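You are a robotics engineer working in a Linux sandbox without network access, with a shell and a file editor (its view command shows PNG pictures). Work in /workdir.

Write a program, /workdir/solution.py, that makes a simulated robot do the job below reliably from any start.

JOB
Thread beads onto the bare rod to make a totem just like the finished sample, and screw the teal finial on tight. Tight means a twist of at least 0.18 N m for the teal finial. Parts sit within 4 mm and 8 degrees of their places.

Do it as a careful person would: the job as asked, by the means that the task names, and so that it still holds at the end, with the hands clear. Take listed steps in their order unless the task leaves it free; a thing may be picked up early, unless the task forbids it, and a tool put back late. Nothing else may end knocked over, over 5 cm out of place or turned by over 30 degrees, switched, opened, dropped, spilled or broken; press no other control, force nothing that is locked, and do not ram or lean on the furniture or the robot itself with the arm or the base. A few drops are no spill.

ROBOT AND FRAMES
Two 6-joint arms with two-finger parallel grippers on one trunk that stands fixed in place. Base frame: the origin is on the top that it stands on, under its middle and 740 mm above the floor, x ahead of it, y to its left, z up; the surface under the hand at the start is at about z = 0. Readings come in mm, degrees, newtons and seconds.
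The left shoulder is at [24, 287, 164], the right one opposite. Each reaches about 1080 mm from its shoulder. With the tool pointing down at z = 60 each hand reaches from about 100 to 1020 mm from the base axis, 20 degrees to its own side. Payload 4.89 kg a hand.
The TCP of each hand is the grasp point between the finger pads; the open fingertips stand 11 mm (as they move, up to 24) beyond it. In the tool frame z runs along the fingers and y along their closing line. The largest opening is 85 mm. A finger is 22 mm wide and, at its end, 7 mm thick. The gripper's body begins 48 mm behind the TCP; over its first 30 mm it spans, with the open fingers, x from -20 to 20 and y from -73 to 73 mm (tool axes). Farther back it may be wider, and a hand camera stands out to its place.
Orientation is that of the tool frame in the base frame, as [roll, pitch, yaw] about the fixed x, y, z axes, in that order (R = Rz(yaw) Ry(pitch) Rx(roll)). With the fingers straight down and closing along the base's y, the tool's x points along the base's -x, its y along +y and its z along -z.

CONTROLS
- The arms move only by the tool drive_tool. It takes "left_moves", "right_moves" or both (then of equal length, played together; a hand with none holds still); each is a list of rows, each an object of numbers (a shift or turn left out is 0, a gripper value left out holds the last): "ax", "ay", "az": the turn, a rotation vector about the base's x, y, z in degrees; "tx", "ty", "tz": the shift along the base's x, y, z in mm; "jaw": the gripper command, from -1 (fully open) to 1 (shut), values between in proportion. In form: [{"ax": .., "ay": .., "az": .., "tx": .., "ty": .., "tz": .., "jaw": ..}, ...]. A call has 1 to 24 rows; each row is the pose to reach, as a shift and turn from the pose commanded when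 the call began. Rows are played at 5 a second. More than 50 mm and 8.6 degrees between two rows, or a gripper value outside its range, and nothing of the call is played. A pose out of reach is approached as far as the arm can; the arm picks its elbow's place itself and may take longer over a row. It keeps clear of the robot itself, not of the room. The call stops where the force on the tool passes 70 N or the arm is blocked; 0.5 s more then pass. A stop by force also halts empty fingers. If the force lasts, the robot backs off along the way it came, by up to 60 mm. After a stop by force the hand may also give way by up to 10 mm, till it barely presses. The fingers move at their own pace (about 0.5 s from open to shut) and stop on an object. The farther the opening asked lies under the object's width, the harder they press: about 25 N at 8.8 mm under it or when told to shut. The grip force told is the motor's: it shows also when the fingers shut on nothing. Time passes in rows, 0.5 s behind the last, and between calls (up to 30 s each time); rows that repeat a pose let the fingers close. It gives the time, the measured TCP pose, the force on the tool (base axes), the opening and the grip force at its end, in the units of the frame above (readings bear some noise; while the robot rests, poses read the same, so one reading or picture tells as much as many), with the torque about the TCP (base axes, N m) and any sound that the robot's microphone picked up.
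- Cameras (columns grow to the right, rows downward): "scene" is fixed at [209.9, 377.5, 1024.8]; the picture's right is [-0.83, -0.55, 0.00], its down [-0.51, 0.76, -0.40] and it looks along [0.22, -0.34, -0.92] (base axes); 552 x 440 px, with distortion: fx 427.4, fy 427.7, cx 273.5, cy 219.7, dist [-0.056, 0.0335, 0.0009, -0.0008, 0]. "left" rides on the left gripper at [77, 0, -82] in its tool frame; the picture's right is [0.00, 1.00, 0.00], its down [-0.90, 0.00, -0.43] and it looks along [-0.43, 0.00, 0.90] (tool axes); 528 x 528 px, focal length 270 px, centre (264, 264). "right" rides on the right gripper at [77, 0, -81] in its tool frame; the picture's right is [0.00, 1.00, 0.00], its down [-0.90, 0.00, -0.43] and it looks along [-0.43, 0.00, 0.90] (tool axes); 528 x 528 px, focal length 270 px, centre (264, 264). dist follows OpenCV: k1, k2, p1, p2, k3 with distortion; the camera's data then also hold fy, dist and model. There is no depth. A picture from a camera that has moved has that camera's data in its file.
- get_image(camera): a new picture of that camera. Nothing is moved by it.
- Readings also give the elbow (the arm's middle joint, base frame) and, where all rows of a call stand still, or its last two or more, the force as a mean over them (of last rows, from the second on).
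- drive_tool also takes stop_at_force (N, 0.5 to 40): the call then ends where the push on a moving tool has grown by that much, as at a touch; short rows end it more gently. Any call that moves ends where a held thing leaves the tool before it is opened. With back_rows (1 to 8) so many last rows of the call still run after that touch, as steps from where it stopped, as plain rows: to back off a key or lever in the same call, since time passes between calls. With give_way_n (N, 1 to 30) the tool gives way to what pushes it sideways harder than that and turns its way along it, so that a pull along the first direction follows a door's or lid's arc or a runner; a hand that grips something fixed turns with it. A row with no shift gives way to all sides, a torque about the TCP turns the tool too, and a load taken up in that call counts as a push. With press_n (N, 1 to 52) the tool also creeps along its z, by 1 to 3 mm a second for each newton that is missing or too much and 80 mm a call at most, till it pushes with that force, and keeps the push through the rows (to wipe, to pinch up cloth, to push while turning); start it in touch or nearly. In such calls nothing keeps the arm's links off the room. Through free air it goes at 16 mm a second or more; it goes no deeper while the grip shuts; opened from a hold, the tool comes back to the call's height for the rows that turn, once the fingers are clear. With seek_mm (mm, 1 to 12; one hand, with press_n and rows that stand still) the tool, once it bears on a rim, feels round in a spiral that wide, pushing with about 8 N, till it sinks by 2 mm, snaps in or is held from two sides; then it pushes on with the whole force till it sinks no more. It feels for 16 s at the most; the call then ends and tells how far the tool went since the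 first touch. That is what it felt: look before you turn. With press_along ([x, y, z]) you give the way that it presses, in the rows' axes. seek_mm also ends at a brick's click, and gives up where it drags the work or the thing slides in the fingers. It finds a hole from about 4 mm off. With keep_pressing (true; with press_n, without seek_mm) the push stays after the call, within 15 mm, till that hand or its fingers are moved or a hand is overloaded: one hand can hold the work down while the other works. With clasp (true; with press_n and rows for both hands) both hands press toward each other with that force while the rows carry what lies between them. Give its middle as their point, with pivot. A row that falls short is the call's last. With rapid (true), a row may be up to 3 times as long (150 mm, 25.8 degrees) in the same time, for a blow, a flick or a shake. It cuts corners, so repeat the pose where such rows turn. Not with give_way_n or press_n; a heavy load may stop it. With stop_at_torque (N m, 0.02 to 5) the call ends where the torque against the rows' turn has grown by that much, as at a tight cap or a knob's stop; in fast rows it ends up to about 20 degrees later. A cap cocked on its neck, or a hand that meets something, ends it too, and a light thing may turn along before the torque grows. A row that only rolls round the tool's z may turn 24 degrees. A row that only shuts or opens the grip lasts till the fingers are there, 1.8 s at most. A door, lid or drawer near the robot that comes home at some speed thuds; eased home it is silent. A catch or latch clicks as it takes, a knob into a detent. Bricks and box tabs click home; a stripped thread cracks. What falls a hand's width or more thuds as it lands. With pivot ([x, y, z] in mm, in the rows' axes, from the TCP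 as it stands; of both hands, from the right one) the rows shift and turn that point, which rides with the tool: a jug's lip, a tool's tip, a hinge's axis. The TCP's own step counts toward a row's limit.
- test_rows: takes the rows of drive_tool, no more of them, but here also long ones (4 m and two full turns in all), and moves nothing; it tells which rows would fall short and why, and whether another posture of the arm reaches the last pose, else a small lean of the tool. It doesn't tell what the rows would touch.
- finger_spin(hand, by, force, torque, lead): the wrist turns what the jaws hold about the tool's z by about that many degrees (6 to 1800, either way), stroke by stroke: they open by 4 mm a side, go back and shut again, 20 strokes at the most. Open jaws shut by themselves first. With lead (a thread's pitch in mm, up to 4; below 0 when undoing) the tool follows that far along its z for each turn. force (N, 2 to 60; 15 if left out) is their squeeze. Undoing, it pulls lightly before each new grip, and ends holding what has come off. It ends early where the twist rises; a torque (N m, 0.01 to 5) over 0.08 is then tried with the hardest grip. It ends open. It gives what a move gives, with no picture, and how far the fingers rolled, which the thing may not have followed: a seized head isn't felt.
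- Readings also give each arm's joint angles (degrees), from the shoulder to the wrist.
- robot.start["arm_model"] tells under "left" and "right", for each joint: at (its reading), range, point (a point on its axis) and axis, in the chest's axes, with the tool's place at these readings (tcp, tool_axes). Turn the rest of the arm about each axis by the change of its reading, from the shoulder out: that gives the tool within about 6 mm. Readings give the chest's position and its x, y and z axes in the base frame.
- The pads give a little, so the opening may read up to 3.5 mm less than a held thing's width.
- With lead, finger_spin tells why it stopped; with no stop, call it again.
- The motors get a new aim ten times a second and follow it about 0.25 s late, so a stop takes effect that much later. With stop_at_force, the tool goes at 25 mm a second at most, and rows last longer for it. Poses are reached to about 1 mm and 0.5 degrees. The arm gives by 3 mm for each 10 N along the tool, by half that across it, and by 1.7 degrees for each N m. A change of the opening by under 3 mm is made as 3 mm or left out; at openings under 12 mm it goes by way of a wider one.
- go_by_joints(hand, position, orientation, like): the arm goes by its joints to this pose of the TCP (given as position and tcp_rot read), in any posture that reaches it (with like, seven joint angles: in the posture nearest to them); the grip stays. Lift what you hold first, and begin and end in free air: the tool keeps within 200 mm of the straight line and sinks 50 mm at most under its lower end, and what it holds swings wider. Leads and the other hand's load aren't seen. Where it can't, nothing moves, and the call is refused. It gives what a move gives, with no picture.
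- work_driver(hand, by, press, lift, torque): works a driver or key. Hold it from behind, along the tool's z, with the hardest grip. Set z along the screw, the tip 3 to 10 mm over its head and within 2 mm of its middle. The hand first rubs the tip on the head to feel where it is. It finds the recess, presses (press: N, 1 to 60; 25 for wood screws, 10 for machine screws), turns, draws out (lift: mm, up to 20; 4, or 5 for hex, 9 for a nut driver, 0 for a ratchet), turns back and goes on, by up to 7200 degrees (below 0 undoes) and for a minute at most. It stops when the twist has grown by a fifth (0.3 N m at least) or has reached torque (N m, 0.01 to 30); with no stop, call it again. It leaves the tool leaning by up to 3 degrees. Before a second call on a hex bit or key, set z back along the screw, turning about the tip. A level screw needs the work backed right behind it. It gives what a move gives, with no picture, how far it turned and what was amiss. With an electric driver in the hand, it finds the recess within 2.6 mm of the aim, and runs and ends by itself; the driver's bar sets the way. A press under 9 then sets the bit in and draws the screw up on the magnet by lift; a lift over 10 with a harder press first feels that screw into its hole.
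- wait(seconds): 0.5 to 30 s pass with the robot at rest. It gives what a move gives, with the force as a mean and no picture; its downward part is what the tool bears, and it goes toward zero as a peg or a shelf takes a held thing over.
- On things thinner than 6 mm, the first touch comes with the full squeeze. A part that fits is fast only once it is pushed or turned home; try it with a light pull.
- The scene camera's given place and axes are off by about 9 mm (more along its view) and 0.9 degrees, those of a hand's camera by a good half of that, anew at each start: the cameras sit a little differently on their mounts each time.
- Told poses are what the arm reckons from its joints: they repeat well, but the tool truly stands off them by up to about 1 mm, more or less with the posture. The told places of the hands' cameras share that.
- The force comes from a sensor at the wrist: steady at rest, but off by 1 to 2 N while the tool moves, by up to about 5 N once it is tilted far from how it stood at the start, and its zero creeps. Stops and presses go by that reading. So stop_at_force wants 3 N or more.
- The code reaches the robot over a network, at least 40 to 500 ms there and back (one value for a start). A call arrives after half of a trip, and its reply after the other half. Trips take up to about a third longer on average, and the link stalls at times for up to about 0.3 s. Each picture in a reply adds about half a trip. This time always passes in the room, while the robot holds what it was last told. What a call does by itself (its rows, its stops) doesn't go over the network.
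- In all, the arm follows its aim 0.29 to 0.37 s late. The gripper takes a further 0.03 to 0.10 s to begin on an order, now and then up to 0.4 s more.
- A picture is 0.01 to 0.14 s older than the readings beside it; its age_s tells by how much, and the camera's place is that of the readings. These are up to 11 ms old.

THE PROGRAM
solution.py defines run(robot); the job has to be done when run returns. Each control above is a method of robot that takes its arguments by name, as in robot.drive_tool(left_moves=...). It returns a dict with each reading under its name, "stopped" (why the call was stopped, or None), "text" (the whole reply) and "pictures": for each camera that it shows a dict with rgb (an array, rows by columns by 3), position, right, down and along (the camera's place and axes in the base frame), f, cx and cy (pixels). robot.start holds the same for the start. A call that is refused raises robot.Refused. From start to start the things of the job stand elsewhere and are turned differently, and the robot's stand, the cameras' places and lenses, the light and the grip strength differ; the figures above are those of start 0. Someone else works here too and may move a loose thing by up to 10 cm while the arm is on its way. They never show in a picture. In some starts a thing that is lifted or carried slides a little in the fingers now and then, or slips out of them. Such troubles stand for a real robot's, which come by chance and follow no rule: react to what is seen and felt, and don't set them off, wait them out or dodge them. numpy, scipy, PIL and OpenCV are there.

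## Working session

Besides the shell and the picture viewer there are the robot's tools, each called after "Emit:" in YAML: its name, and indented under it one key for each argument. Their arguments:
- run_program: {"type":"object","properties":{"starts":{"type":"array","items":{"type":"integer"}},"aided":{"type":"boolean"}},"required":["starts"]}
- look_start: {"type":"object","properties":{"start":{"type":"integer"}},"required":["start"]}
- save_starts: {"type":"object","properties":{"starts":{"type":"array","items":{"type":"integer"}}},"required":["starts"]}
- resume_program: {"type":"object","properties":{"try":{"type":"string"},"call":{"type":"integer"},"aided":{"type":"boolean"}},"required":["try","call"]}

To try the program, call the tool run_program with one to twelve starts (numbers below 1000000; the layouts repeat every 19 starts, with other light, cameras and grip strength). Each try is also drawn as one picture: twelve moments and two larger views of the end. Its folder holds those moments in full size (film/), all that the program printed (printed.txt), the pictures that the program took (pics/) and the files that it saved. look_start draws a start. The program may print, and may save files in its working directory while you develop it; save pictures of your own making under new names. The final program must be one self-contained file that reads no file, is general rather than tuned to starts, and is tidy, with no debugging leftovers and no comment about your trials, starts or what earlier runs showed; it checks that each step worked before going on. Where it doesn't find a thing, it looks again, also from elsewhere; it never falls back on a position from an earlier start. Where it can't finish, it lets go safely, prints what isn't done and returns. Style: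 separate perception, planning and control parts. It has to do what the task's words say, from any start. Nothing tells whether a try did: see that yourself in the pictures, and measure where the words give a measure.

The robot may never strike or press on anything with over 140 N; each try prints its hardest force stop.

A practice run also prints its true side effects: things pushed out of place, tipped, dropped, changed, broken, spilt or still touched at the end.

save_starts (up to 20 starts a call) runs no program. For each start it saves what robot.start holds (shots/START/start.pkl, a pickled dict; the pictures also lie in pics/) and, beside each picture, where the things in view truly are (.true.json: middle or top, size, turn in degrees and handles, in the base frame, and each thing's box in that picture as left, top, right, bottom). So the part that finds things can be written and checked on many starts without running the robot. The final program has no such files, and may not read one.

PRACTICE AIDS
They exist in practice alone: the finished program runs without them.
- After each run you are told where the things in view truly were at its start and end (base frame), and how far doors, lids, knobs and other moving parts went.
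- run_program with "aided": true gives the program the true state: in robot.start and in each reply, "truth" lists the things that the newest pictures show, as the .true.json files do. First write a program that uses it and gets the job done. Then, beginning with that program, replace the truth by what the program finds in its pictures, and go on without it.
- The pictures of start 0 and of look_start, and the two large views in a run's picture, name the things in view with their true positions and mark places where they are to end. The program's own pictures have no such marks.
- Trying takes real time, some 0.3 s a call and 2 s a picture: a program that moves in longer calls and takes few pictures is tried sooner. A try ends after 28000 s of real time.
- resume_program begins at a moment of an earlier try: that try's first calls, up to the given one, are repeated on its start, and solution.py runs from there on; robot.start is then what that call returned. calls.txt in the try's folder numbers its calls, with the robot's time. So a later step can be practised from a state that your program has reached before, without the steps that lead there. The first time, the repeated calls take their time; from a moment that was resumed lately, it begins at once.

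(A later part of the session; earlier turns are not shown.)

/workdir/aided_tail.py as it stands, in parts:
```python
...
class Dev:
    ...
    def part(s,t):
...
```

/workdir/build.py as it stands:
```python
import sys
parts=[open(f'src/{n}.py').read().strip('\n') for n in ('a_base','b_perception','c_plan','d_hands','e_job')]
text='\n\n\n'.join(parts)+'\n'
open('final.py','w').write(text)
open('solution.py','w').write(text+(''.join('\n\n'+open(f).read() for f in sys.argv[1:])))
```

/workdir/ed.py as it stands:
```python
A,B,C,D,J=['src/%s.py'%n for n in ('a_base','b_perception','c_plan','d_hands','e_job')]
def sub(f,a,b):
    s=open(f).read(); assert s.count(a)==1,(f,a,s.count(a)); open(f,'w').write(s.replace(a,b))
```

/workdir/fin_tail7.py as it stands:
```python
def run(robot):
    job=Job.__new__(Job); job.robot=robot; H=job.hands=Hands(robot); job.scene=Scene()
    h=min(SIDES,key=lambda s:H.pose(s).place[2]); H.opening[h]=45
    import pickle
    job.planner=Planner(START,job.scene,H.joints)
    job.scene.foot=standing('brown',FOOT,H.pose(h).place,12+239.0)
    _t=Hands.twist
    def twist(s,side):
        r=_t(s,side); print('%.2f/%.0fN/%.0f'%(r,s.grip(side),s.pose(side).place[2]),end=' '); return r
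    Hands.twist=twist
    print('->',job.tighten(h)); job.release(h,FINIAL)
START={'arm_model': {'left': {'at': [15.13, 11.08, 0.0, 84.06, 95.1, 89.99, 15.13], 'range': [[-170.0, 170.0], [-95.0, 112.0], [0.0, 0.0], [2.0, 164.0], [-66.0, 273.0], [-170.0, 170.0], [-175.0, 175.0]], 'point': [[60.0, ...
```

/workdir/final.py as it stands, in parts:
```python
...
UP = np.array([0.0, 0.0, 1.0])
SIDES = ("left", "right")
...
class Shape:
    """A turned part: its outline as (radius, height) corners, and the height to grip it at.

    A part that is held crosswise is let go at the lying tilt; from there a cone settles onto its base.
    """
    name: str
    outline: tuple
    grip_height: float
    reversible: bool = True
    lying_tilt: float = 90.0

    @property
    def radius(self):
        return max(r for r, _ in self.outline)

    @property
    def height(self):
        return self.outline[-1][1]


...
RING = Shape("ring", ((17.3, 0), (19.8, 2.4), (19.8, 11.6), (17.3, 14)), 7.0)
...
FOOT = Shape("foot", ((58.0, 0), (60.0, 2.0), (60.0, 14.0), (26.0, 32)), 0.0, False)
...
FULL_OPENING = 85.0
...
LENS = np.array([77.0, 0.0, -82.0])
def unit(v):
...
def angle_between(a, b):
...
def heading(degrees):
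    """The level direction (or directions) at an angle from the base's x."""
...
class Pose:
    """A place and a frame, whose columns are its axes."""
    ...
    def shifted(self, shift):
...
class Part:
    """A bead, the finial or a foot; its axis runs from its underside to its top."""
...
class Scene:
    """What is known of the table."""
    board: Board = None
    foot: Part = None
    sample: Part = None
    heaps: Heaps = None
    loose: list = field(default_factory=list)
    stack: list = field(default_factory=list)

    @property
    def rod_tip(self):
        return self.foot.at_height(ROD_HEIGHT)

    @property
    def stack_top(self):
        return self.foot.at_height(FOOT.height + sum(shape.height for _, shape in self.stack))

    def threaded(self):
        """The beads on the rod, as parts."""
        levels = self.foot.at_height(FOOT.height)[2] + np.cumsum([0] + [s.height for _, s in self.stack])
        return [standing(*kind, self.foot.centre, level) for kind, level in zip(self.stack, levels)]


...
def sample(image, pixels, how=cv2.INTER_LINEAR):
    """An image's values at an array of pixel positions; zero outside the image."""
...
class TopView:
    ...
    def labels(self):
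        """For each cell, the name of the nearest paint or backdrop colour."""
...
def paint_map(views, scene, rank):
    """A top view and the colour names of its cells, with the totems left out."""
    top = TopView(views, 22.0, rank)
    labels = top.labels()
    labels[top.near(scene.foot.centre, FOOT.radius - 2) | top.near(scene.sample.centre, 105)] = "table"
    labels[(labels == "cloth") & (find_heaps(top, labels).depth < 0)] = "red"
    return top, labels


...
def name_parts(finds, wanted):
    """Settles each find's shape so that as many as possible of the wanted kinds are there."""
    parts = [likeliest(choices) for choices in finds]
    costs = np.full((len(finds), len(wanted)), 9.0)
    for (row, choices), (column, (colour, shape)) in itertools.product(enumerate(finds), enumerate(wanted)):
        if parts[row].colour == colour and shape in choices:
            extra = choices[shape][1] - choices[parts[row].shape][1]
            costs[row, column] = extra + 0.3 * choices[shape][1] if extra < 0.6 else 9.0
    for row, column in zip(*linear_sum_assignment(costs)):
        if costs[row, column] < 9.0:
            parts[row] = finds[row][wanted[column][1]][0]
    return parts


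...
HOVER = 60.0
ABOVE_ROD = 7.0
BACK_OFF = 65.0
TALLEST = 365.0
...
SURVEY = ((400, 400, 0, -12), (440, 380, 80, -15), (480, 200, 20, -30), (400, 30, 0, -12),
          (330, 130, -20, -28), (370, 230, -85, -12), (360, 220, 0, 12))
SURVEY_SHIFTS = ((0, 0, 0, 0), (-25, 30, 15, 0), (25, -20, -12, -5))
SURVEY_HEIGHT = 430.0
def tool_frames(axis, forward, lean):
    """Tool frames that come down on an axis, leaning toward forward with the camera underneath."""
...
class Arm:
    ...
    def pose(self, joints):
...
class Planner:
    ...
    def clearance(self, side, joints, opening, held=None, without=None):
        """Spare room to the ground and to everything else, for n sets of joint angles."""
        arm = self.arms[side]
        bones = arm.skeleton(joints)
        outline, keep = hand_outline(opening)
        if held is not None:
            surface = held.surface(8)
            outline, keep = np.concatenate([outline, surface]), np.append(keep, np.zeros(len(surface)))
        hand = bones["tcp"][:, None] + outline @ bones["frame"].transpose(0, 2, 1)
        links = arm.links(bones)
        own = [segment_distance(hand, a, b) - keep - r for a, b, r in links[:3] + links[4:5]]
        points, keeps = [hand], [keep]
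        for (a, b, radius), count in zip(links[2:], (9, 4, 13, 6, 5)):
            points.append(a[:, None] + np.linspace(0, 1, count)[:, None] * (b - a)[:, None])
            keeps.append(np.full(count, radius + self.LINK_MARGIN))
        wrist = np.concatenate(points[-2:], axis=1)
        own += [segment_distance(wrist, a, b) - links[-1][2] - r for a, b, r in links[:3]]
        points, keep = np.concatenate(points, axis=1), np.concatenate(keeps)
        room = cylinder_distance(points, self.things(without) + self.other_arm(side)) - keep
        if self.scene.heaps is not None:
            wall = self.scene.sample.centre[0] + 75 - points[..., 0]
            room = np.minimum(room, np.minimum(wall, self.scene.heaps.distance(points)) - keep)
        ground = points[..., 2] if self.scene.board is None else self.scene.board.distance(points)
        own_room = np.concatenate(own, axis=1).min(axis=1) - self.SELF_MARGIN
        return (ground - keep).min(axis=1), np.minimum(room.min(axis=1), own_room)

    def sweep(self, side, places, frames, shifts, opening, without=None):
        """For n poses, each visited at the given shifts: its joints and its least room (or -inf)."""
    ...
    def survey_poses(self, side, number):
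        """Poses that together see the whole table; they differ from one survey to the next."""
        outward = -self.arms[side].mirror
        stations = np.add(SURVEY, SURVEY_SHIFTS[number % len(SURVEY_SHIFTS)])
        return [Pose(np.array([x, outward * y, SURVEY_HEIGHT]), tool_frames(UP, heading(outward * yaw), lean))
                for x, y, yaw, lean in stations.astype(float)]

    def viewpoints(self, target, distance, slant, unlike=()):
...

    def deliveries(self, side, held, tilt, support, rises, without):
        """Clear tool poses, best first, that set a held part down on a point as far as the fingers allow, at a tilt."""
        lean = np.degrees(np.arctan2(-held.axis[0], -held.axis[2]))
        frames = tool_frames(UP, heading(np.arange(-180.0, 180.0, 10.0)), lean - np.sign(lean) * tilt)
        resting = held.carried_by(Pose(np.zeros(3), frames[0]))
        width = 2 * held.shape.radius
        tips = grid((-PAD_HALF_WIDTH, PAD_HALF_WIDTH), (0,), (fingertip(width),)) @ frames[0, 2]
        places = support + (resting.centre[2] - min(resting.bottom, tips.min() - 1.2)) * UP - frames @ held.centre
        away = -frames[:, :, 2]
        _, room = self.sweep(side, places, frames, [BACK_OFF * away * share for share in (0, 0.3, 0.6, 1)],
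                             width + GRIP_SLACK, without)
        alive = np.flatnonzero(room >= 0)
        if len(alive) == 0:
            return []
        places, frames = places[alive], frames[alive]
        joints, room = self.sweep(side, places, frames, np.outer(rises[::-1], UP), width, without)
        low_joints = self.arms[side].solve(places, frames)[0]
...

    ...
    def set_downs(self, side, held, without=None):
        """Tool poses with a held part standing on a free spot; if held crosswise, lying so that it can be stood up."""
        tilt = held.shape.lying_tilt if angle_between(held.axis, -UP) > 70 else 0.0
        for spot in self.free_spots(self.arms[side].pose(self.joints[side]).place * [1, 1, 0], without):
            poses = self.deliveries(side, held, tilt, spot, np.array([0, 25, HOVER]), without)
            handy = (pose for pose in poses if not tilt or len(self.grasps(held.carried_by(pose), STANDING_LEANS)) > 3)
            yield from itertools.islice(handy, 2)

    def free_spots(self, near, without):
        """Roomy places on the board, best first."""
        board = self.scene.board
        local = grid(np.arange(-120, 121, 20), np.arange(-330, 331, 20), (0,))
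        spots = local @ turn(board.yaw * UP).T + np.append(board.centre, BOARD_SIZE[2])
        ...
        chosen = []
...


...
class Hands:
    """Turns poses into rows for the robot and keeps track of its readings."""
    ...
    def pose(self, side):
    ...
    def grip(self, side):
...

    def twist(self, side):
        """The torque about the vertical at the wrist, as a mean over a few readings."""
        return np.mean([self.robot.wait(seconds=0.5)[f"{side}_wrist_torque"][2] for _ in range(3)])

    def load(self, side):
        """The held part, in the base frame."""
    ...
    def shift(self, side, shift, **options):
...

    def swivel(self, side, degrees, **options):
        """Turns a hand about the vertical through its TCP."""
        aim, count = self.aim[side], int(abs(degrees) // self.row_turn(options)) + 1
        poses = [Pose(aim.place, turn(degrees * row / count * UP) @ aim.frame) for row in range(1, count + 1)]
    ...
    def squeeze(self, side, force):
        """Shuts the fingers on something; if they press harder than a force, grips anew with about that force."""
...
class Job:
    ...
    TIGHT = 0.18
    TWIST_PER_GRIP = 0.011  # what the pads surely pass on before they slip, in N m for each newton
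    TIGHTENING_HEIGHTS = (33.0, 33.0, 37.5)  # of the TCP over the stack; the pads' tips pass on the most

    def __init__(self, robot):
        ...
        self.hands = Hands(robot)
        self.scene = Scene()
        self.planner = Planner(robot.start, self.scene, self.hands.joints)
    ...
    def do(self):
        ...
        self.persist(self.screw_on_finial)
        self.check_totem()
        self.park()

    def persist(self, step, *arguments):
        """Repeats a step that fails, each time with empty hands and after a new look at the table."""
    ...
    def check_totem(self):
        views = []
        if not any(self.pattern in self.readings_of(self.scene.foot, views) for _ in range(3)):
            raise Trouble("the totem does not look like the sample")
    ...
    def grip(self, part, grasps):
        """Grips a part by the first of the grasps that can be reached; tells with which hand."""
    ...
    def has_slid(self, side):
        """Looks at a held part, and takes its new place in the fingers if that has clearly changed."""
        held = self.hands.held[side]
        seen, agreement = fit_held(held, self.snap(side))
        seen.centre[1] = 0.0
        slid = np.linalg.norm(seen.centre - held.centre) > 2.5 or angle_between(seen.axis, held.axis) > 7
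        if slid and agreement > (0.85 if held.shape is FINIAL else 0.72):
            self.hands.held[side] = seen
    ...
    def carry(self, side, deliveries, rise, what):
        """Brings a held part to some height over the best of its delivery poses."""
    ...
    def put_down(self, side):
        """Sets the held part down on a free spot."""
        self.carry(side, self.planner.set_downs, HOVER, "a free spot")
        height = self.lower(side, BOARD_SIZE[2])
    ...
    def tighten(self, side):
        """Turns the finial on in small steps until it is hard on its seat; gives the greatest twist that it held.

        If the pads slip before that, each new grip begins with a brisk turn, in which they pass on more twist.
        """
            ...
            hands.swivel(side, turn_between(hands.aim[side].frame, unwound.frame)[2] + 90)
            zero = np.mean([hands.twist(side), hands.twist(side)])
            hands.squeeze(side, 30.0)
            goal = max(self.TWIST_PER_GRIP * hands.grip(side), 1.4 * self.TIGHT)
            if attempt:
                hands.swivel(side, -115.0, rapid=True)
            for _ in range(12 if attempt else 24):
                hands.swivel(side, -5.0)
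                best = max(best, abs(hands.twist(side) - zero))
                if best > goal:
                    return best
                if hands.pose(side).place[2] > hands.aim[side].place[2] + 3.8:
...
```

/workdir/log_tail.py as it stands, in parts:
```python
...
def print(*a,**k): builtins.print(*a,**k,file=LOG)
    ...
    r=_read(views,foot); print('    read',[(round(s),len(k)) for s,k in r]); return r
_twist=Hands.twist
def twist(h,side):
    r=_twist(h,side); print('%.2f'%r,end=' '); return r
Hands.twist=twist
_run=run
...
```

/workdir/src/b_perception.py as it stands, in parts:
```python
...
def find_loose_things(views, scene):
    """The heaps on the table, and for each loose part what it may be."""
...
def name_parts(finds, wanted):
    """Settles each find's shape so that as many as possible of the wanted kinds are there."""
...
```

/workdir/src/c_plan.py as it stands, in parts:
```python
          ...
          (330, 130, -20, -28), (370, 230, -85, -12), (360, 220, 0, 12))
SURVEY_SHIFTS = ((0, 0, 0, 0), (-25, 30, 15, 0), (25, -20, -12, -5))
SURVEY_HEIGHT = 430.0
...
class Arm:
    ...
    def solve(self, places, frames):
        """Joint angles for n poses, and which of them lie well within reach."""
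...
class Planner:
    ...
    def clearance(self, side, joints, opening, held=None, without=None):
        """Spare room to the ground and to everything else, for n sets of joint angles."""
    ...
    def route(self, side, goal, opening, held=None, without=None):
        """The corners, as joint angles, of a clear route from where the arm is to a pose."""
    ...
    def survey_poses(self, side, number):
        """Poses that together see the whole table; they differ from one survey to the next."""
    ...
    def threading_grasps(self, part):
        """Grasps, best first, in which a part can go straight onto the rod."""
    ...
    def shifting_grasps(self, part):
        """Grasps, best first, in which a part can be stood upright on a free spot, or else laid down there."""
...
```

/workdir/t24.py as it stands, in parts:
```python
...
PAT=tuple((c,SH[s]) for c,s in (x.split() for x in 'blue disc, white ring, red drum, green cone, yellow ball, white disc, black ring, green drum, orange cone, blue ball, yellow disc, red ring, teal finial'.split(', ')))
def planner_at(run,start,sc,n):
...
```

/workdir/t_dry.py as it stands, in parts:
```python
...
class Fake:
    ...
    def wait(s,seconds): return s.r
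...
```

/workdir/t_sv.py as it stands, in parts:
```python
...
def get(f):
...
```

```bash
cd /workdir && python t21.py 027_start104 286 432 | cut -c1-150 | awk 'NR<9 || NR%3==0 || NR>34'; python t21.py 027_start107 484 496 | cut -c1-150
```

```text
286 finger_spin [375.2, 75.9, 316.1] [-179.2, 0.3, 179.8] F [0.9, 0.8, 0.8] T [-0.1, 0.14, 0.04] 48.7 0.0
    ['fingers rolled: 720.0', 'strokes: 5']
287 finger_spin [375.7, 75.9, 313.4] [-179.3, 0.4, 179.8] F [0.0, 0.3, 0.2] T [-0.02, -0.01, 0.03] 49.6 0.0
    ['fingers rolled: 720.0', 'strokes: 6']
288 finger_spin [374.6, 75.8, 310.1] [-179.0, 0.4, 179.8] F [0.6, 0.6, 0.2] T [-0.08, 0.07, 0.03] 49.3 0.0
    ['fingers rolled: 720.0', 'strokes: 6']
289 finger_spin [374.3, 76.2, 310.4] [-179.1, 0.8, 158.2] F [0.5, 0.3, 0.2] T [-0.05, 0.07, 0.01] 48.0 0.1
    ['fingers rolled: 16.0', 'strokes: 2', 'stopped: the twist at the wrist rose to the torque asked for']
290 drive_tool [374.3, 76.2, 310.4] [-179.1, 0.8, 158.2] F [0.4, 0.2, 0.3] T [-0.03, 0.06, 0.01] 45.3 0.1
299 drive_tool [374.5, 75.9, 316.3] [-178.9, 0.8, -45.0] F [0.2, -0.1, 0.4] T [0.02, 0.02, 0.0] 32.9 24.5
308 drive_tool [374.6, 76.1, 316.2] [-178.9, 0.7, -59.6] F [0.8, 0.9, 0.0] T [-0.11, 0.04, 0.26] 32.9 25.0
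320 drive_tool [374.7, 76.3, 316.2] [-178.9, 0.7, -74.5] F [1.2, -0.1, 0.4] T [0.03, 0.12, 0.23] 32.9 24.3
332 drive_tool [374.8, 76.8, 316.1] [-178.9, 0.8, -89.8] F [1.6, 0.8, 0.0] T [-0.04, 0.04, 0.23] 32.9 22.1
344 drive_tool [374.9, 76.7, 316.1] [-178.9, 0.9, -104.5] F [3.9, 0.7, 0.8] T [-0.07, 0.0, 0.33] 32.9 22.9
356 drive_tool [374.8, 76.4, 316.1] [-178.9, 1.0, -119.3] F [4.2, 0.0, 0.2] T [0.0, 0.0, 0.29] 32.9 23.7
368 drive_tool [374.9, 76.3, 316.0] [-179.0, 0.7, -134.3] F [1.1, -0.2, 0.4] T [-0.16, -0.01, 0.36] 32.5 22.8
380 drive_tool [374.7, 75.7, 315.9] [-178.9, 0.8, -149.3] F [0.8, -0.6, 0.4] T [-0.05, 0.04, 0.38] 32.9 23.7
388 drive_tool [374.2, 75.4, 315.9] [-179.1, 0.5, -159.6] F [-0.3, -4.2, 2.7] T [-0.07, 0.16, 0.29] 32.9 24.1
392 drive_tool [374.8, 75.9, 315.8] [-178.8, 0.7, -164.7] F [2.1, -3.4, 0.8] T [-0.06, 0.0, 0.27] 32.9 24.8
396 drive_tool [374.5, 76.1, 315.7] [-179.3, 0.9, -165.0] F [0.6, 0.0, 0.3] T [0.02, 0.07, 0.01] 45.3 0.1
397 drive_tool [374.5, 76.0, 315.7] [-179.3, 0.9, -165.0] F [0.5, 0.1, 0.3] T [0.0, 0.07, 0.01] 45.3 0.0
398 drive_tool [374.3, 75.8, 315.4] [-179.2, 0.9, -45.0] F [0.6, 0.2, -0.4] T [-0.02, 0.05, 0.03] 45.3 0.0
405 drive_tool [373.5, 75.3, 315.3] [-179.3, 0.9, -45.1] F [-1.5, -1.8, 0.4] T [-0.08, 0.05, 0.06] 32.9 25.4
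406 drive_tool [372.9, 77.2, 315.7] [-179.5, 0.7, -159.8] F [-3.1, 4.8, 0.3] T [-0.04, 0.08, 0.22] 32.9 25.1
407 drive_tool [373.2, 77.7, 315.6] [-179.4, 0.9, -164.7] F [-0.3, 5.1, 0.3] T [0.02, 0.13, 0.25] 32.9 25.0
411 drive_tool [374.1, 77.6, 315.6] [-179.4, 0.8, -169.8] F [1.4, 4.1, 0.2] T [-0.02, 0.07, 0.39] 32.9 24.9
415 drive_tool [373.7, 77.7, 315.7] [-179.3, 0.6, -174.9] F [-0.8, 4.6, 0.3] T [0.05, 0.08, 0.3] 32.5 24.8
419 drive_tool [373.9, 77.3, 315.6] [-179.5, 0.7, -179.4] F [0.2, 4.7, 0.9] T [0.04, 0.04, 0.39] 32.5 24.3
423 drive_tool [374.1, 77.3, 315.6] [-179.5, 0.7, -179.6] F [0.5, 0.1, 1.0] T [-0.02, 0.06, 0.02] 45.0 0.2
424 drive_tool [373.3, 77.3, 381.1] [-179.1, 0.7, 179.9] F [0.3, 0.4, 0.3] T [-0.06, 0.02, 0.0] 45.0 0.0
425 drive_tool [380.1, -429.9, 470.1] [179.9, 0.1, -165.0] F [0.8, -0.3, 0.5] T [0.06, 0.12, 0.01] 45.0 0.1
426 drive_tool [455.3, 174.7, 148.6] [-179.9, 65.9, 50.5] F [-1.7, 1.2, 3.4] T [0.26, -0.39, 0.31] 85.2 0.1
428 drive_tool [455.4, 174.6, 234.0] [-179.9, 65.9, 50.5] F [-1.9, 1.0, 2.9] T [0.23, -0.38, 0.3] 85.2 0.1
430 drive_tool [455.3, 174.9, 323.8] [-179.9, 65.9, 50.5] F [-1.4, 1.2, 2.7] T [0.17, -0.34, 0.28] 85.2 0.0
432 drive_tool [380.0, 429.7, 470.4] [179.8, 0.1, 165.2] F [0.5, 0.5, -0.1] T [-0.07, 0.07, 0.01] 85.2 0.1
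490 drive_tool [324.7, 121.5, 320.9] [178.1, -0.8, -39.6] F [-0.2, 0.1, 0.8] T [-0.02, -0.06, -0.03] 32.0 39.2
491 drive_tool [324.7, 121.5, 320.9] [178.1, -0.8, -39.6] F [-0.2, -0.1, 0.7] T [0.02, -0.05, -0.01] 44.8 0.1
492 drive_tool [324.5, 121.4, 321.0] [178.3, -0.8, -39.6] F [-0.7, -0.2, 0.8] T [0.05, -0.14, -0.01] 32.0 31.3
493 drive_tool [324.7, 121.6, 325.8] [178.2, -0.4, -154.0] F [0.8, -2.0, 11.4] T [-0.01, -0.14, 0.26] 29.5 17.3
494 drive_tool [324.7, 121.5, 325.8] [178.3, -0.4, -154.0] F [-0.4, -0.2, 0.6] T [0.02, -0.09, 0.0] 45.5 0.1
495 drive_tool [325.8, 119.5, 385.0] [178.2, -0.9, -154.5] F [-0.5, -0.3, 0.4] T [0.04, -0.07, 0.0] 45.5 0.1
496 drive_tool [424.2, -380.3, 430.4] [-179.9, -16.6, -168.0] F [-0.6, -0.1, 0.2] T [0.03, -0.08, -0.05] 85.2 0.0
```

View /workdir/runs/027_start104/film.png

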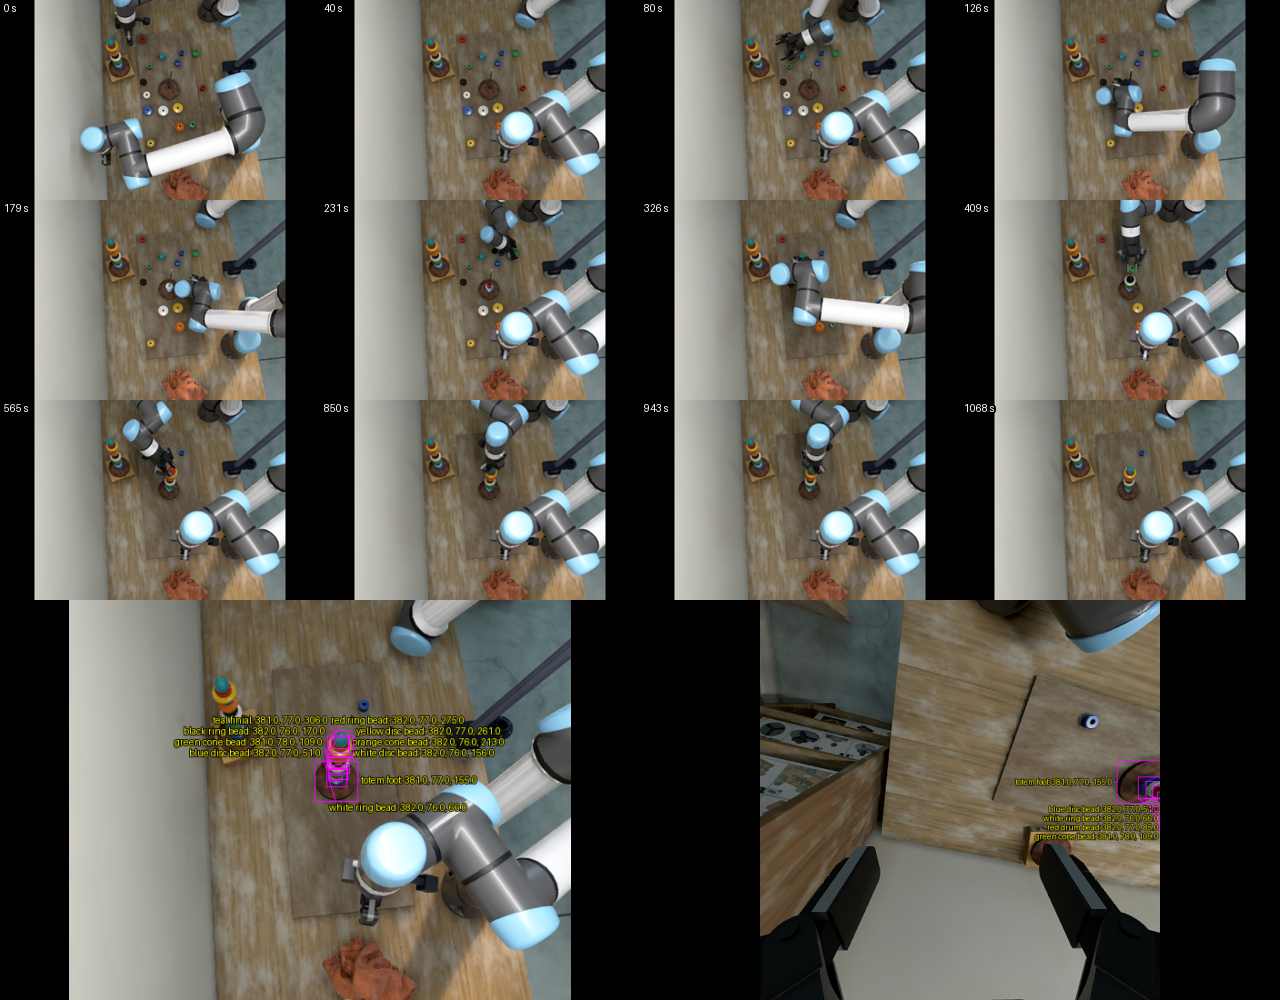

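```bash
cd /workdir && cat > e4.py <<'EOF'
from ed import *
# perception
sub(B,'''    labels[top.near(scene.foot.centre, FOOT.radius - 2) | top.near(scene.sample.centre, 105)] = "table"
''','''    fixtures = [(scene.foot.centre, FOOT.radius - 2), (scene.sample.centre, 105), *((base, 85) for base in scene.bases)]
    labels[np.any([top.near(*fixture) for fixture in fixtures], axis=0) | (top.points[..., 0] > scene.wall)] = "table"
''')
sub(B,'with the totems left out."""','with the totems, the robot and the wall left out."""')
sub(A,'''    """What is known of the table."""
''','''    """What is known of the table; bases are where the arms stand on it."""
    bases: list
''')
sub(A,'''    @property
    def rod_tip(self):''','''    @property
    def wall(self):
        """The x of the wall behind the sample."""
        return self.sample.centre[0] + 75

    @property
    def rod_tip(self):''')
sub(C,'''            wall = self.scene.sample.centre[0] + 75 - points[..., 0]''','''            wall = self.scene.wall - points[..., 0]''')
sub(J,'''        self.scene = Scene()''','''        self.scene = Scene([np.array(robot.start["arm_model"][side]["point"][0]) for side in SIDES])''')
sub(B,'''    """Settles each find's shape so that as many as possible of the wanted kinds are there."""''','''    """Settles each find's shape so that as many as possible of the wanted kinds are there; the surest come first."""''')
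sub(B,'''            parts[row] = finds[row][wanted[column][1]][0]
    return parts''','''            parts[row] = finds[row][wanted[column][1]][0]
    return [parts[row] for row in np.argsort([choices[part.shape][1] for part, choices in zip(parts, finds)])]''')
# slides
sub(J,'''        """Looks at a held part, and takes its new place in the fingers if that has clearly changed."""
''','''        """Looks at a held part, and takes its new place in the fingers if that has clearly changed.

        The camera judges distance poorly, so a shift along its line of sight counts for less.
        """
''')
sub(J,'''        slid = np.linalg.norm(seen.centre - held.centre) > 2.5 or angle_between(seen.axis, held.axis) > 7
''','''        shift, sight = seen.centre - held.centre, unit(held.centre - LENS)
        slid = np.linalg.norm(shift - 0.6 * (shift @ sight) * sight) > 2.5 or angle_between(seen.axis, held.axis) > 11
''')
# letting go
sub(C,'''    def free_spots(self, near, without):
        """Roomy places on the board, best first."""
        board = self.scene.board
''','''    def ways_to_let_go(self, side, held):
        """The set-downs of a held part and, after them, poses that leave it on a free spot at any tilt."""
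        yield from self.set_downs(side, held)
        for tilt, spot in itertools.product((0.0, 20.0, 90.0, 55.0), self.free_spots(side)):
            yield from self.deliveries(side, held, tilt, spot, SET_DOWN_RISES)[:1]

    def free_spots(self, side, without=None):
        """Roomy places on the board near a hand, best first."""
        board, near = self.scene.board, self.arms[side].pose(self.joints[side]).place * [1, 1, 0]
''')
sub(C,'''        for spot in self.free_spots(self.arms[side].pose(self.joints[side]).place * [1, 1, 0], without):
            poses = self.deliveries(side, held, tilt, spot, np.array([0, 25, HOVER]), without)''','''        for spot in self.free_spots(side, without):
            poses = self.deliveries(side, held, tilt, spot, SET_DOWN_RISES, without)''')
sub(C,'def deliveries(self, side, held, tilt, support, rises, without):','def deliveries(self, side, held, tilt, support, rises, without=None):')
sub(C,'''ABOVE_ROD = 7.0
''','''SET_DOWN_RISES = (0.0, 25.0, HOVER)
ABOVE_ROD = 7.0
''')
sub(J,'self.carry(side, self.planner.set_downs, HOVER','self.carry(side, self.planner.ways_to_let_go, HOVER')
# final check
sub(J,'''        self.check_totem()
''','''        self.persist(self.check_totem)
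''')
sub(J,'views) for _ in range(3)):','views) for _ in range(2)):')
# tightening
sub(J,'''    TWIST_PER_GRIP = 0.011  # what the pads surely pass on before they slip, in N m for each newton
''','''    YIELD = 0.15  # how far the tightening hand follows a sideways push, in mm for each newton
''')
sub(J,'''            zero = np.mean([hands.twist(side), hands.twist(side)])
            hands.squeeze(side, 30.0)
            goal = max(self.TWIST_PER_GRIP * hands.grip(side), 1.4 * self.TIGHT)
''','''            zero, push = (hands.wrench(side) + hands.wrench(side)) / 2, (0.0, 0.0)
            hands.squeeze(side, 30.0)
''')
sub(J,'''                hands.swivel(side, -5.0)
                best = max(best, abs(hands.twist(side) - zero))
                if best > goal:
''','''                hands.swivel(side, -5.0, self.YIELD * np.append(push, 0))
                *push, twist = hands.wrench(side) - zero
                best = max(best, abs(twist))
                if best > 1.45 * self.TIGHT:
''')
sub(J,'''        If the pads slip before that,''','''        The hand yields to sideways pushes, which would rock the totem.
        If the pads slip early,''')
sub(D,'''    def twist(self, side):
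        """The torque about the vertical at the wrist, as a mean over a few readings."""
        return np.mean([self.robot.wait(seconds=0.5)[f"{side}_wrist_torque"][2] for _ in range(3)])
''','''    def wrench(self, side):
        """The force along x and y and the torque about z at the wrist, as a mean over a few readings."""
        readings = [self.robot.wait(seconds=0.5) for _ in range(3)]
        return np.mean([[*one[f"{side}_ft_force"][:2], one[f"{side}_wrist_torque"][2]] for one in readings], axis=0)
''')
sub(D,'''    def swivel(self, side, degrees, **options):
        """Turns a hand about the vertical through its TCP."""
        aim, count = self.aim[side], int(''','''    def swivel(self, side, degrees, shift=0.0, **options):
        """Turns a hand about the vertical through its TCP, after a small shift."""
        aim, count = self.aim[side].shifted(shift), int(''')
sub('log_tail.py','''_twist=Hands.twist
def twist(h,side):
    r=_twist(h,side); print('%.2f'%r,end=' '); return r
Hands.twist=twist''','''_wrench=Hands.wrench
def wrench(h,side):
    r=_wrench(h,side); print('%.2f'%r[2]+('>%.0f'%np.hypot(*r[:2]) if np.hypot(*r[:2])>2.5 else ''),end=' '); return r
Hands.wrench=wrench''')
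sub('fin_tail7.py','''    _t=Hands.twist
    def twist(s,side):
        r=_t(s,side); print('%.2f/%.0fN/%.0f'%(r,s.grip(side),s.pose(side).place[2]),end=' '); return r
    Hands.twist=twist''','''    _t=Hands.wrench
    def wrench(s,side):
        r=_t(s,side); print('%.2f'%r[2]+('(%.0f,%.0f)'%tuple(r[:2]) if np.hypot(*r[:2])>2.5 else ''),end=' '); return r
    Hands.wrench=wrench''')
sub('fin_tail7.py','Scene()','Scene([])')
sub('fin_tail7.py',"job.tighten(h));","job.tighten(h),H.pose(h).place);")
sub('t24.py','Scene()','Scene([np.array([60.,420]),np.array([60.,-420])])')
sub('t_sv.py','Scene()','Scene([np.array([60.,420]),np.array([60.,-420])])')
EOF
python e4.py && python build.py fin_tail7.py && awk 'length>120' final.py; python - <<'EOF'
import pickle,glob
for f in sorted(glob.glob('/workdir/shots/*/start.pkl'))[:30:4]:
    s=pickle.load(open(f,'rb')); print(f[15:20],s['arm_model']['left']['point'][0],s['chest position'])
EOF
```

```text
0/sta [60.0, 420.0, 0.0] [0.1, -0.0, 163.9]
108/s [60.0, 420.0, 0.0] [0.1, -0.2, 163.9]
13/st [60.0, 420.0, 0.0] [-0.0, 0.0, 164.0]
17/st [60.0, 420.0, 0.0] [-0.1, -0.1, 164.0]
4/sta [60.0, 420.0, 0.0] [0.1, 0.0, 163.8]
8/sta [60.0, 420.0, 0.0] [0.1, 0.1, 164.0]
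```

Emit:
resume_program:
  try: "027_start104"
  call: 289

```text
start 104: the program ran to its end; ended at 993 s after 123 calls; force stops 0; side effects: none; picture: runs/029_start104/film.png
truly, at the start (base frame, mm): totem foot middle [375.0, 75.0, 155.0], turned -90.0 degrees; blue disc bead middle [505.0, 185.0, 20.0], turned -168.0 degrees; white ring bead middle [503.0, 97.0, 19.0], turned -61.0 degrees; red drum bead middle [182.0, 84.0, 12.0], turned 15.0 degrees; green cone bead middle [188.0, -141.0, 12.0], turned -42.0 degrees; yellow ball bead middle [506.0, 367.0, 26.0], turned -157.0 degrees; white disc bead middle [421.0, 196.0, 20.0], turned -9.0 degrees; black ring bead middle [515.0, 18.0, 19.0], turned -66.0 degrees; green drum bead middle [472.0, -71.0, 24.0], turned -174.0 degrees; orange cone bead middle [343.0, 294.0, 24.0], turned -171.0 degrees; blue ball bead middle [308.0, -78.0, 26.0], turned 86.0 degrees; yellow disc bead middle [340.0, 189.0, 20.0], turned 77.0 degrees; red ring bead middle [497.0, -252.0, 19.0], turned 101.0 degrees; teal finial middle [389.0, -126.0, 26.0], turned -178.0 degrees; finished sample totem middle [643.0, -78.0, 177.0], turned -75.0 degrees; bead board middle [375.0, 75.0, 6.0], turned -90.0 degrees
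truly, at the end (base frame, mm): totem foot middle [378.0, 78.0, 155.0], turned -100.0 degrees; blue disc bead middle [379.0, 78.0, 51.0], turned -179.0 degrees; white ring bead middle [379.0, 77.0, 66.0], turned -72.0 degrees; green cone bead middle [378.0, 79.0, 109.0], turned -84.0 degrees; yellow ball bead middle [379.0, 78.0, 135.0], turned 149.0 degrees; white disc bead middle [379.0, 78.0, 156.0], turned -34.0 degrees; black ring bead middle [379.0, 77.0, 170.0], turned -130.0 degrees; orange cone bead middle [379.0, 77.0, 213.0], turned -176.0 degrees; yellow disc bead middle [379.0, 78.0, 261.0], turned 52.0 degrees; red ring bead middle [379.0, 79.0, 275.0], turned 135.0 degrees; teal finial middle [378.0, 78.0, 306.0], turned -158.0 degrees; bead board middle [375.0, 75.0, 6.0], turned -90.0 degrees; green ball bead middle [275.0, 290.0, 26.0], turned -90.0 degrees; blue drum bead middle [275.0, -140.0, 24.0], turned -90.0 degrees; finished sample totem middle [643.0, -78.0, 177.0], turned -75.0 degrees
0.00 -0.01 0.10 0.11 0.15 0.15 0.16 0.11 0.11 0.10 0.11 0.11 0.12 0.15 0.15 0.15 0.14 0.15 0.12 0.14 0.19 0.18 0.19 0.19 0.19 0.15 0.03 0.04 0.33(-1,4) -> 0.29500000000000004 [376.1  77.6 315.7]
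```

```bash
cd /workdir && sed -e 's/^    print(.->.*$/    print(job.tighten(h)); [(H.set_opening(h,45),H.swivel(h,115),H.set_opening(h,0),H.swivel(h,-115,rapid=True),H.wrench(h)) for _ in range(5)]; job.release(h,FINIAL)/' fin_tail7.py > fin_tail8.py && python build.py fin_tail8.py
```

```text
(no output)
```

Emit:
resume_program:
  try: "027_start104"
  call: 289

```text
start 104: the program ran to its end; ended at 1070 s after 162 calls; force stops 0; side effects: none; picture: runs/030_start104/film.png
truly, at the start (base frame, mm): totem foot middle [375.0, 75.0, 155.0], turned -90.0 degrees; blue disc bead middle [505.0, 185.0, 20.0], turned -168.0 degrees; white ring bead middle [503.0, 97.0, 19.0], turned -61.0 degrees; red drum bead middle [182.0, 84.0, 12.0], turned 15.0 degrees; green cone bead middle [188.0, -141.0, 12.0], turned -42.0 degrees; yellow ball bead middle [506.0, 367.0, 26.0], turned -157.0 degrees; white disc bead middle [421.0, 196.0, 20.0], turned -9.0 degrees; black ring bead middle [515.0, 18.0, 19.0], turned -66.0 degrees; green drum bead middle [472.0, -71.0, 24.0], turned -174.0 degrees; orange cone bead middle [343.0, 294.0, 24.0], turned -171.0 degrees; blue ball bead middle [308.0, -78.0, 26.0], turned 86.0 degrees; yellow disc bead middle [340.0, 189.0, 20.0], turned 77.0 degrees; red ring bead middle [497.0, -252.0, 19.0], turned 101.0 degrees; teal finial middle [389.0, -126.0, 26.0], turned -178.0 degrees; finished sample totem middle [643.0, -78.0, 177.0], turned -75.0 degrees; bead board middle [375.0, 75.0, 6.0], turned -90.0 degrees
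truly, at the end (base frame, mm): totem foot middle [365.0, 68.0, 155.0], turned -92.0 degrees; blue disc bead middle [366.0, 69.0, 51.0], turned -171.0 degrees; white ring bead middle [366.0, 68.0, 66.0], turned -64.0 degrees; red drum bead middle [366.0, 68.0, 85.0], turned 24.0 degrees; green cone bead middle [365.0, 69.0, 109.0], turned -76.0 degrees; yellow ball bead middle [366.0, 69.0, 135.0], turned 157.0 degrees; white disc bead middle [366.0, 68.0, 156.0], turned -25.0 degrees; black ring bead middle [366.0, 68.0, 170.0], turned -121.0 degrees; green drum bead middle [365.0, 69.0, 189.0], turned -169.0 degrees; orange cone bead middle [366.0, 68.0, 213.0], turned -167.0 degrees; blue ball bead middle [366.0, 68.0, 239.0], turned 109.0 degrees; yellow disc bead middle [366.0, 68.0, 261.0], turned 60.0 degrees; red ring bead middle [366.0, 69.0, 275.0], turned 143.0 degrees; teal finial middle [365.0, 68.0, 306.0], turned -150.0 degrees; bead board middle [375.0, 75.0, 6.0], turned -90.0 degrees; green ball bead middle [275.0, 290.0, 26.0], turned -90.0 degrees
0.00 -0.00 0.10 0.11 0.14 0.13 0.13 0.11 0.13 0.08 0.12 0.12 0.15 0.16 0.14 0.15 0.15 0.17 0.15 0.19 0.19 0.21 0.16 0.18 0.22 0.25 0.02 0.02 0.28(-2,3) 0.32(-1,3) 0.29666666666666663
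-0.01(-4,-3) 0.03(6,1) 0.10(-5,-1) 0.06(-1,-5) 0.04(5,0)
```

```bash
cd /workdir && python - <<'EOF'
from ed import *
sub(C,'SURVEY_SHIFTS = ((0, 0, 0, 0), (-25, 30, 15, 0), (25, -20, -12, -5))','SURVEY_SHIFTS = ((0, 0, 0, 0), (-25, 30, 15, 0), (25, -20, -12, -5), (-30, 70, 35, 6), (55, 45, -30, -8))')
EOF
python build.py log_tail.py && cat > t29.py <<'EOF'
from t_sv import *
V,sc=get('sv/027_start108_298.pkl.gz'); sc.heaps,finds=find_loose_things(V,sc); sc.loose=name_parts(finds,PAT[11:]); print([(p.name,p.centre.round()) for p in sc.loose])
P,L=planner_at('runs/027_start108',108,sc,298)
for n in range(5):
    for side in SIDES:
        P.joints=dict(P.resting); out=[]
        for pose in P.survey_poses(side,n):
            j,ok=P.arms[side].solve(pose.place[None],pose.frame[None]); room=min(P.clearance(side,j,85.))[0]
            try: k=len(P.route(side,pose,85.)); P.joints[side]=j[0]
            except NoRoute: k=0
            out.append((bool(ok[0]),round(room),k))
        print(n,side,out)
P.joints=dict(P.resting)
ring=[p for p in sc.loose if p.name=='red ring'][0]
print(len(list(P.threading_grasps(ring))),len(list(P.shifting_grasps(ring))))
import time
for lean in (0,30,55,62,68,80,-65):
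    a=np.radians(lean); held=Part('red',RING,np.array([7,0,19.]),np.array([-np.sin(a),0,-np.cos(a)])); t=time.time()
    print(lean,len(list(P.set_downs('left',held))),len(list(P.ways_to_let_go('left',held))),round(time.time()-t,1))
EOF
python t29.py
```

```text
[('green ball', array([275., 290.,  26.])), ('blue drum', array([ 275., -140.,   24.])), ('red ring', array([386.,  -4.,  19.])), ('teal finial', array([ 381., -117.,   26.]))]
0 left [(True, 56, 2), (True, 53, 2), (True, 54, 2), (True, 55, 2), (True, 56, 2), (True, 54, 2), (True, 56, 2)]
0 right [(True, 56, 2), (True, 53, 2), (True, 54, 2), (True, 55, 2), (True, 56, 2), (True, 54, 2), (True, 56, 2)]
1 left [(True, 56, 2), (True, 53, 2), (True, 52, 2), (True, 55, 2), (True, 55, 2), (True, 54, 2), (True, 55, 2)]
1 right [(True, 56, 2), (True, 53, 2), (True, 52, 2), (True, 55, 2), (True, 55, 2), (True, 54, 2), (True, 55, 2)]
2 left [(True, 55, 2), (True, 52, 2), (True, 14, 2), (True, 55, 2), (True, 56, 2), (True, 52, 2), (True, 56, 2)]
2 right [(True, 55, 2), (True, 52, 2), (True, 14, 2), (True, 55, 2), (True, 56, 2), (True, 52, 2), (True, 56, 2)]
3 left [(True, 56, 2), (True, 55, 2), (True, 51, 2), (True, 55, 2), (True, 55, 2), (True, 55, 2), (True, 54, 2)]
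3 right [(True, 56, 2), (True, 55, 2), (True, 51, 2), (True, 55, 2), (True, 55, 2), (True, 55, 2), (True, 54, 2)]
4 left [(True, 53, 2), (True, 55, 2), (True, -27, 3), (True, 56, 2), (True, 42, 2), (True, 50, 2), (True, 56, 2)]
4 right [(True, 53, 2), (True, 55, 2), (True, -27, 3), (True, 56, 2), (True, 42, 2), (True, 50, 2), (True, 56, 2)]
33 56
0 10 30 2.2
30 10 30 1.9
55 7 26 1.3
62 0 15 1.1
68 0 15 1.1
80 10 20 3.6
-65 10 30 1.5
```

```bash
cd /workdir && python - <<'EOF'
from ed import *
sub(C,'(55, 45, -30, -8))','(10, 60, -30, -3))')
sub(C,'''        """Poses that together see the whole table; they differ from one survey to the next."""
        outward = -self.arms[side].mirror
        stations = np.add(SURVEY, SURVEY_SHIFTS[number % len(SURVEY_SHIFTS)])
        return [Pose(np.array([x, outward * y, SURVEY_HEIGHT]), tool_frames(UP, heading(outward * yaw), lean))
                for x, y, yaw, lean in stations.astype(float)]
''','''        """Clear poses that together see the whole table; they differ from one survey to the next."""
        outward = -self.arms[side].mirror
        x, y, yaw, lean = np.add(SURVEY, SURVEY_SHIFTS[number % len(SURVEY_SHIFTS)]).T
        places = np.column_stack([x, outward * y, np.full(len(x), SURVEY_HEIGHT)])
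        frames = tool_frames(UP, heading(outward * yaw), lean)
        room = self.sweep(side, places, frames, [0.0], FULL_OPENING)[1]
        return [Pose(places[i], frames[i]) for i in np.flatnonzero(room >= 0)]
''')
EOF
python build.py log_tail.py && cat >> t29.py <<'EOF'
P.scene=Scene([]); print([len(P.survey_poses(s,n)) for n in range(5) for s in SIDES])
EOF
python t29.py | sed -n '6,11p;$p'; awk 'length>120' final.py
```

```text
2 left [(True, 55, 2), (True, 52, 2), (True, 14, 2), (True, 55, 2), (True, 56, 2), (True, 52, 2), (True, 56, 2)]
2 right [(True, 55, 2), (True, 52, 2), (True, 14, 2), (True, 55, 2), (True, 56, 2), (True, 52, 2), (True, 56, 2)]
3 left [(True, 56, 2), (True, 55, 2), (True, 51, 2), (True, 55, 2), (True, 55, 2), (True, 55, 2), (True, 54, 2)]
3 right [(True, 56, 2), (True, 55, 2), (True, 51, 2), (True, 55, 2), (True, 55, 2), (True, 55, 2), (True, 54, 2)]
4 left [(True, 54, 2), (True, 55, 2), (True, 38, 2), (True, 56, 2), (True, 51, 2), (True, 53, 2), (True, 55, 2)]
4 right [(True, 54, 2), (True, 55, 2), (True, 38, 2), (True, 56, 2), (True, 51, 2), (True, 53, 2), (True, 55, 2)]
[7, 7, 7, 7, 7, 7, 7, 7, 7, 7]
```

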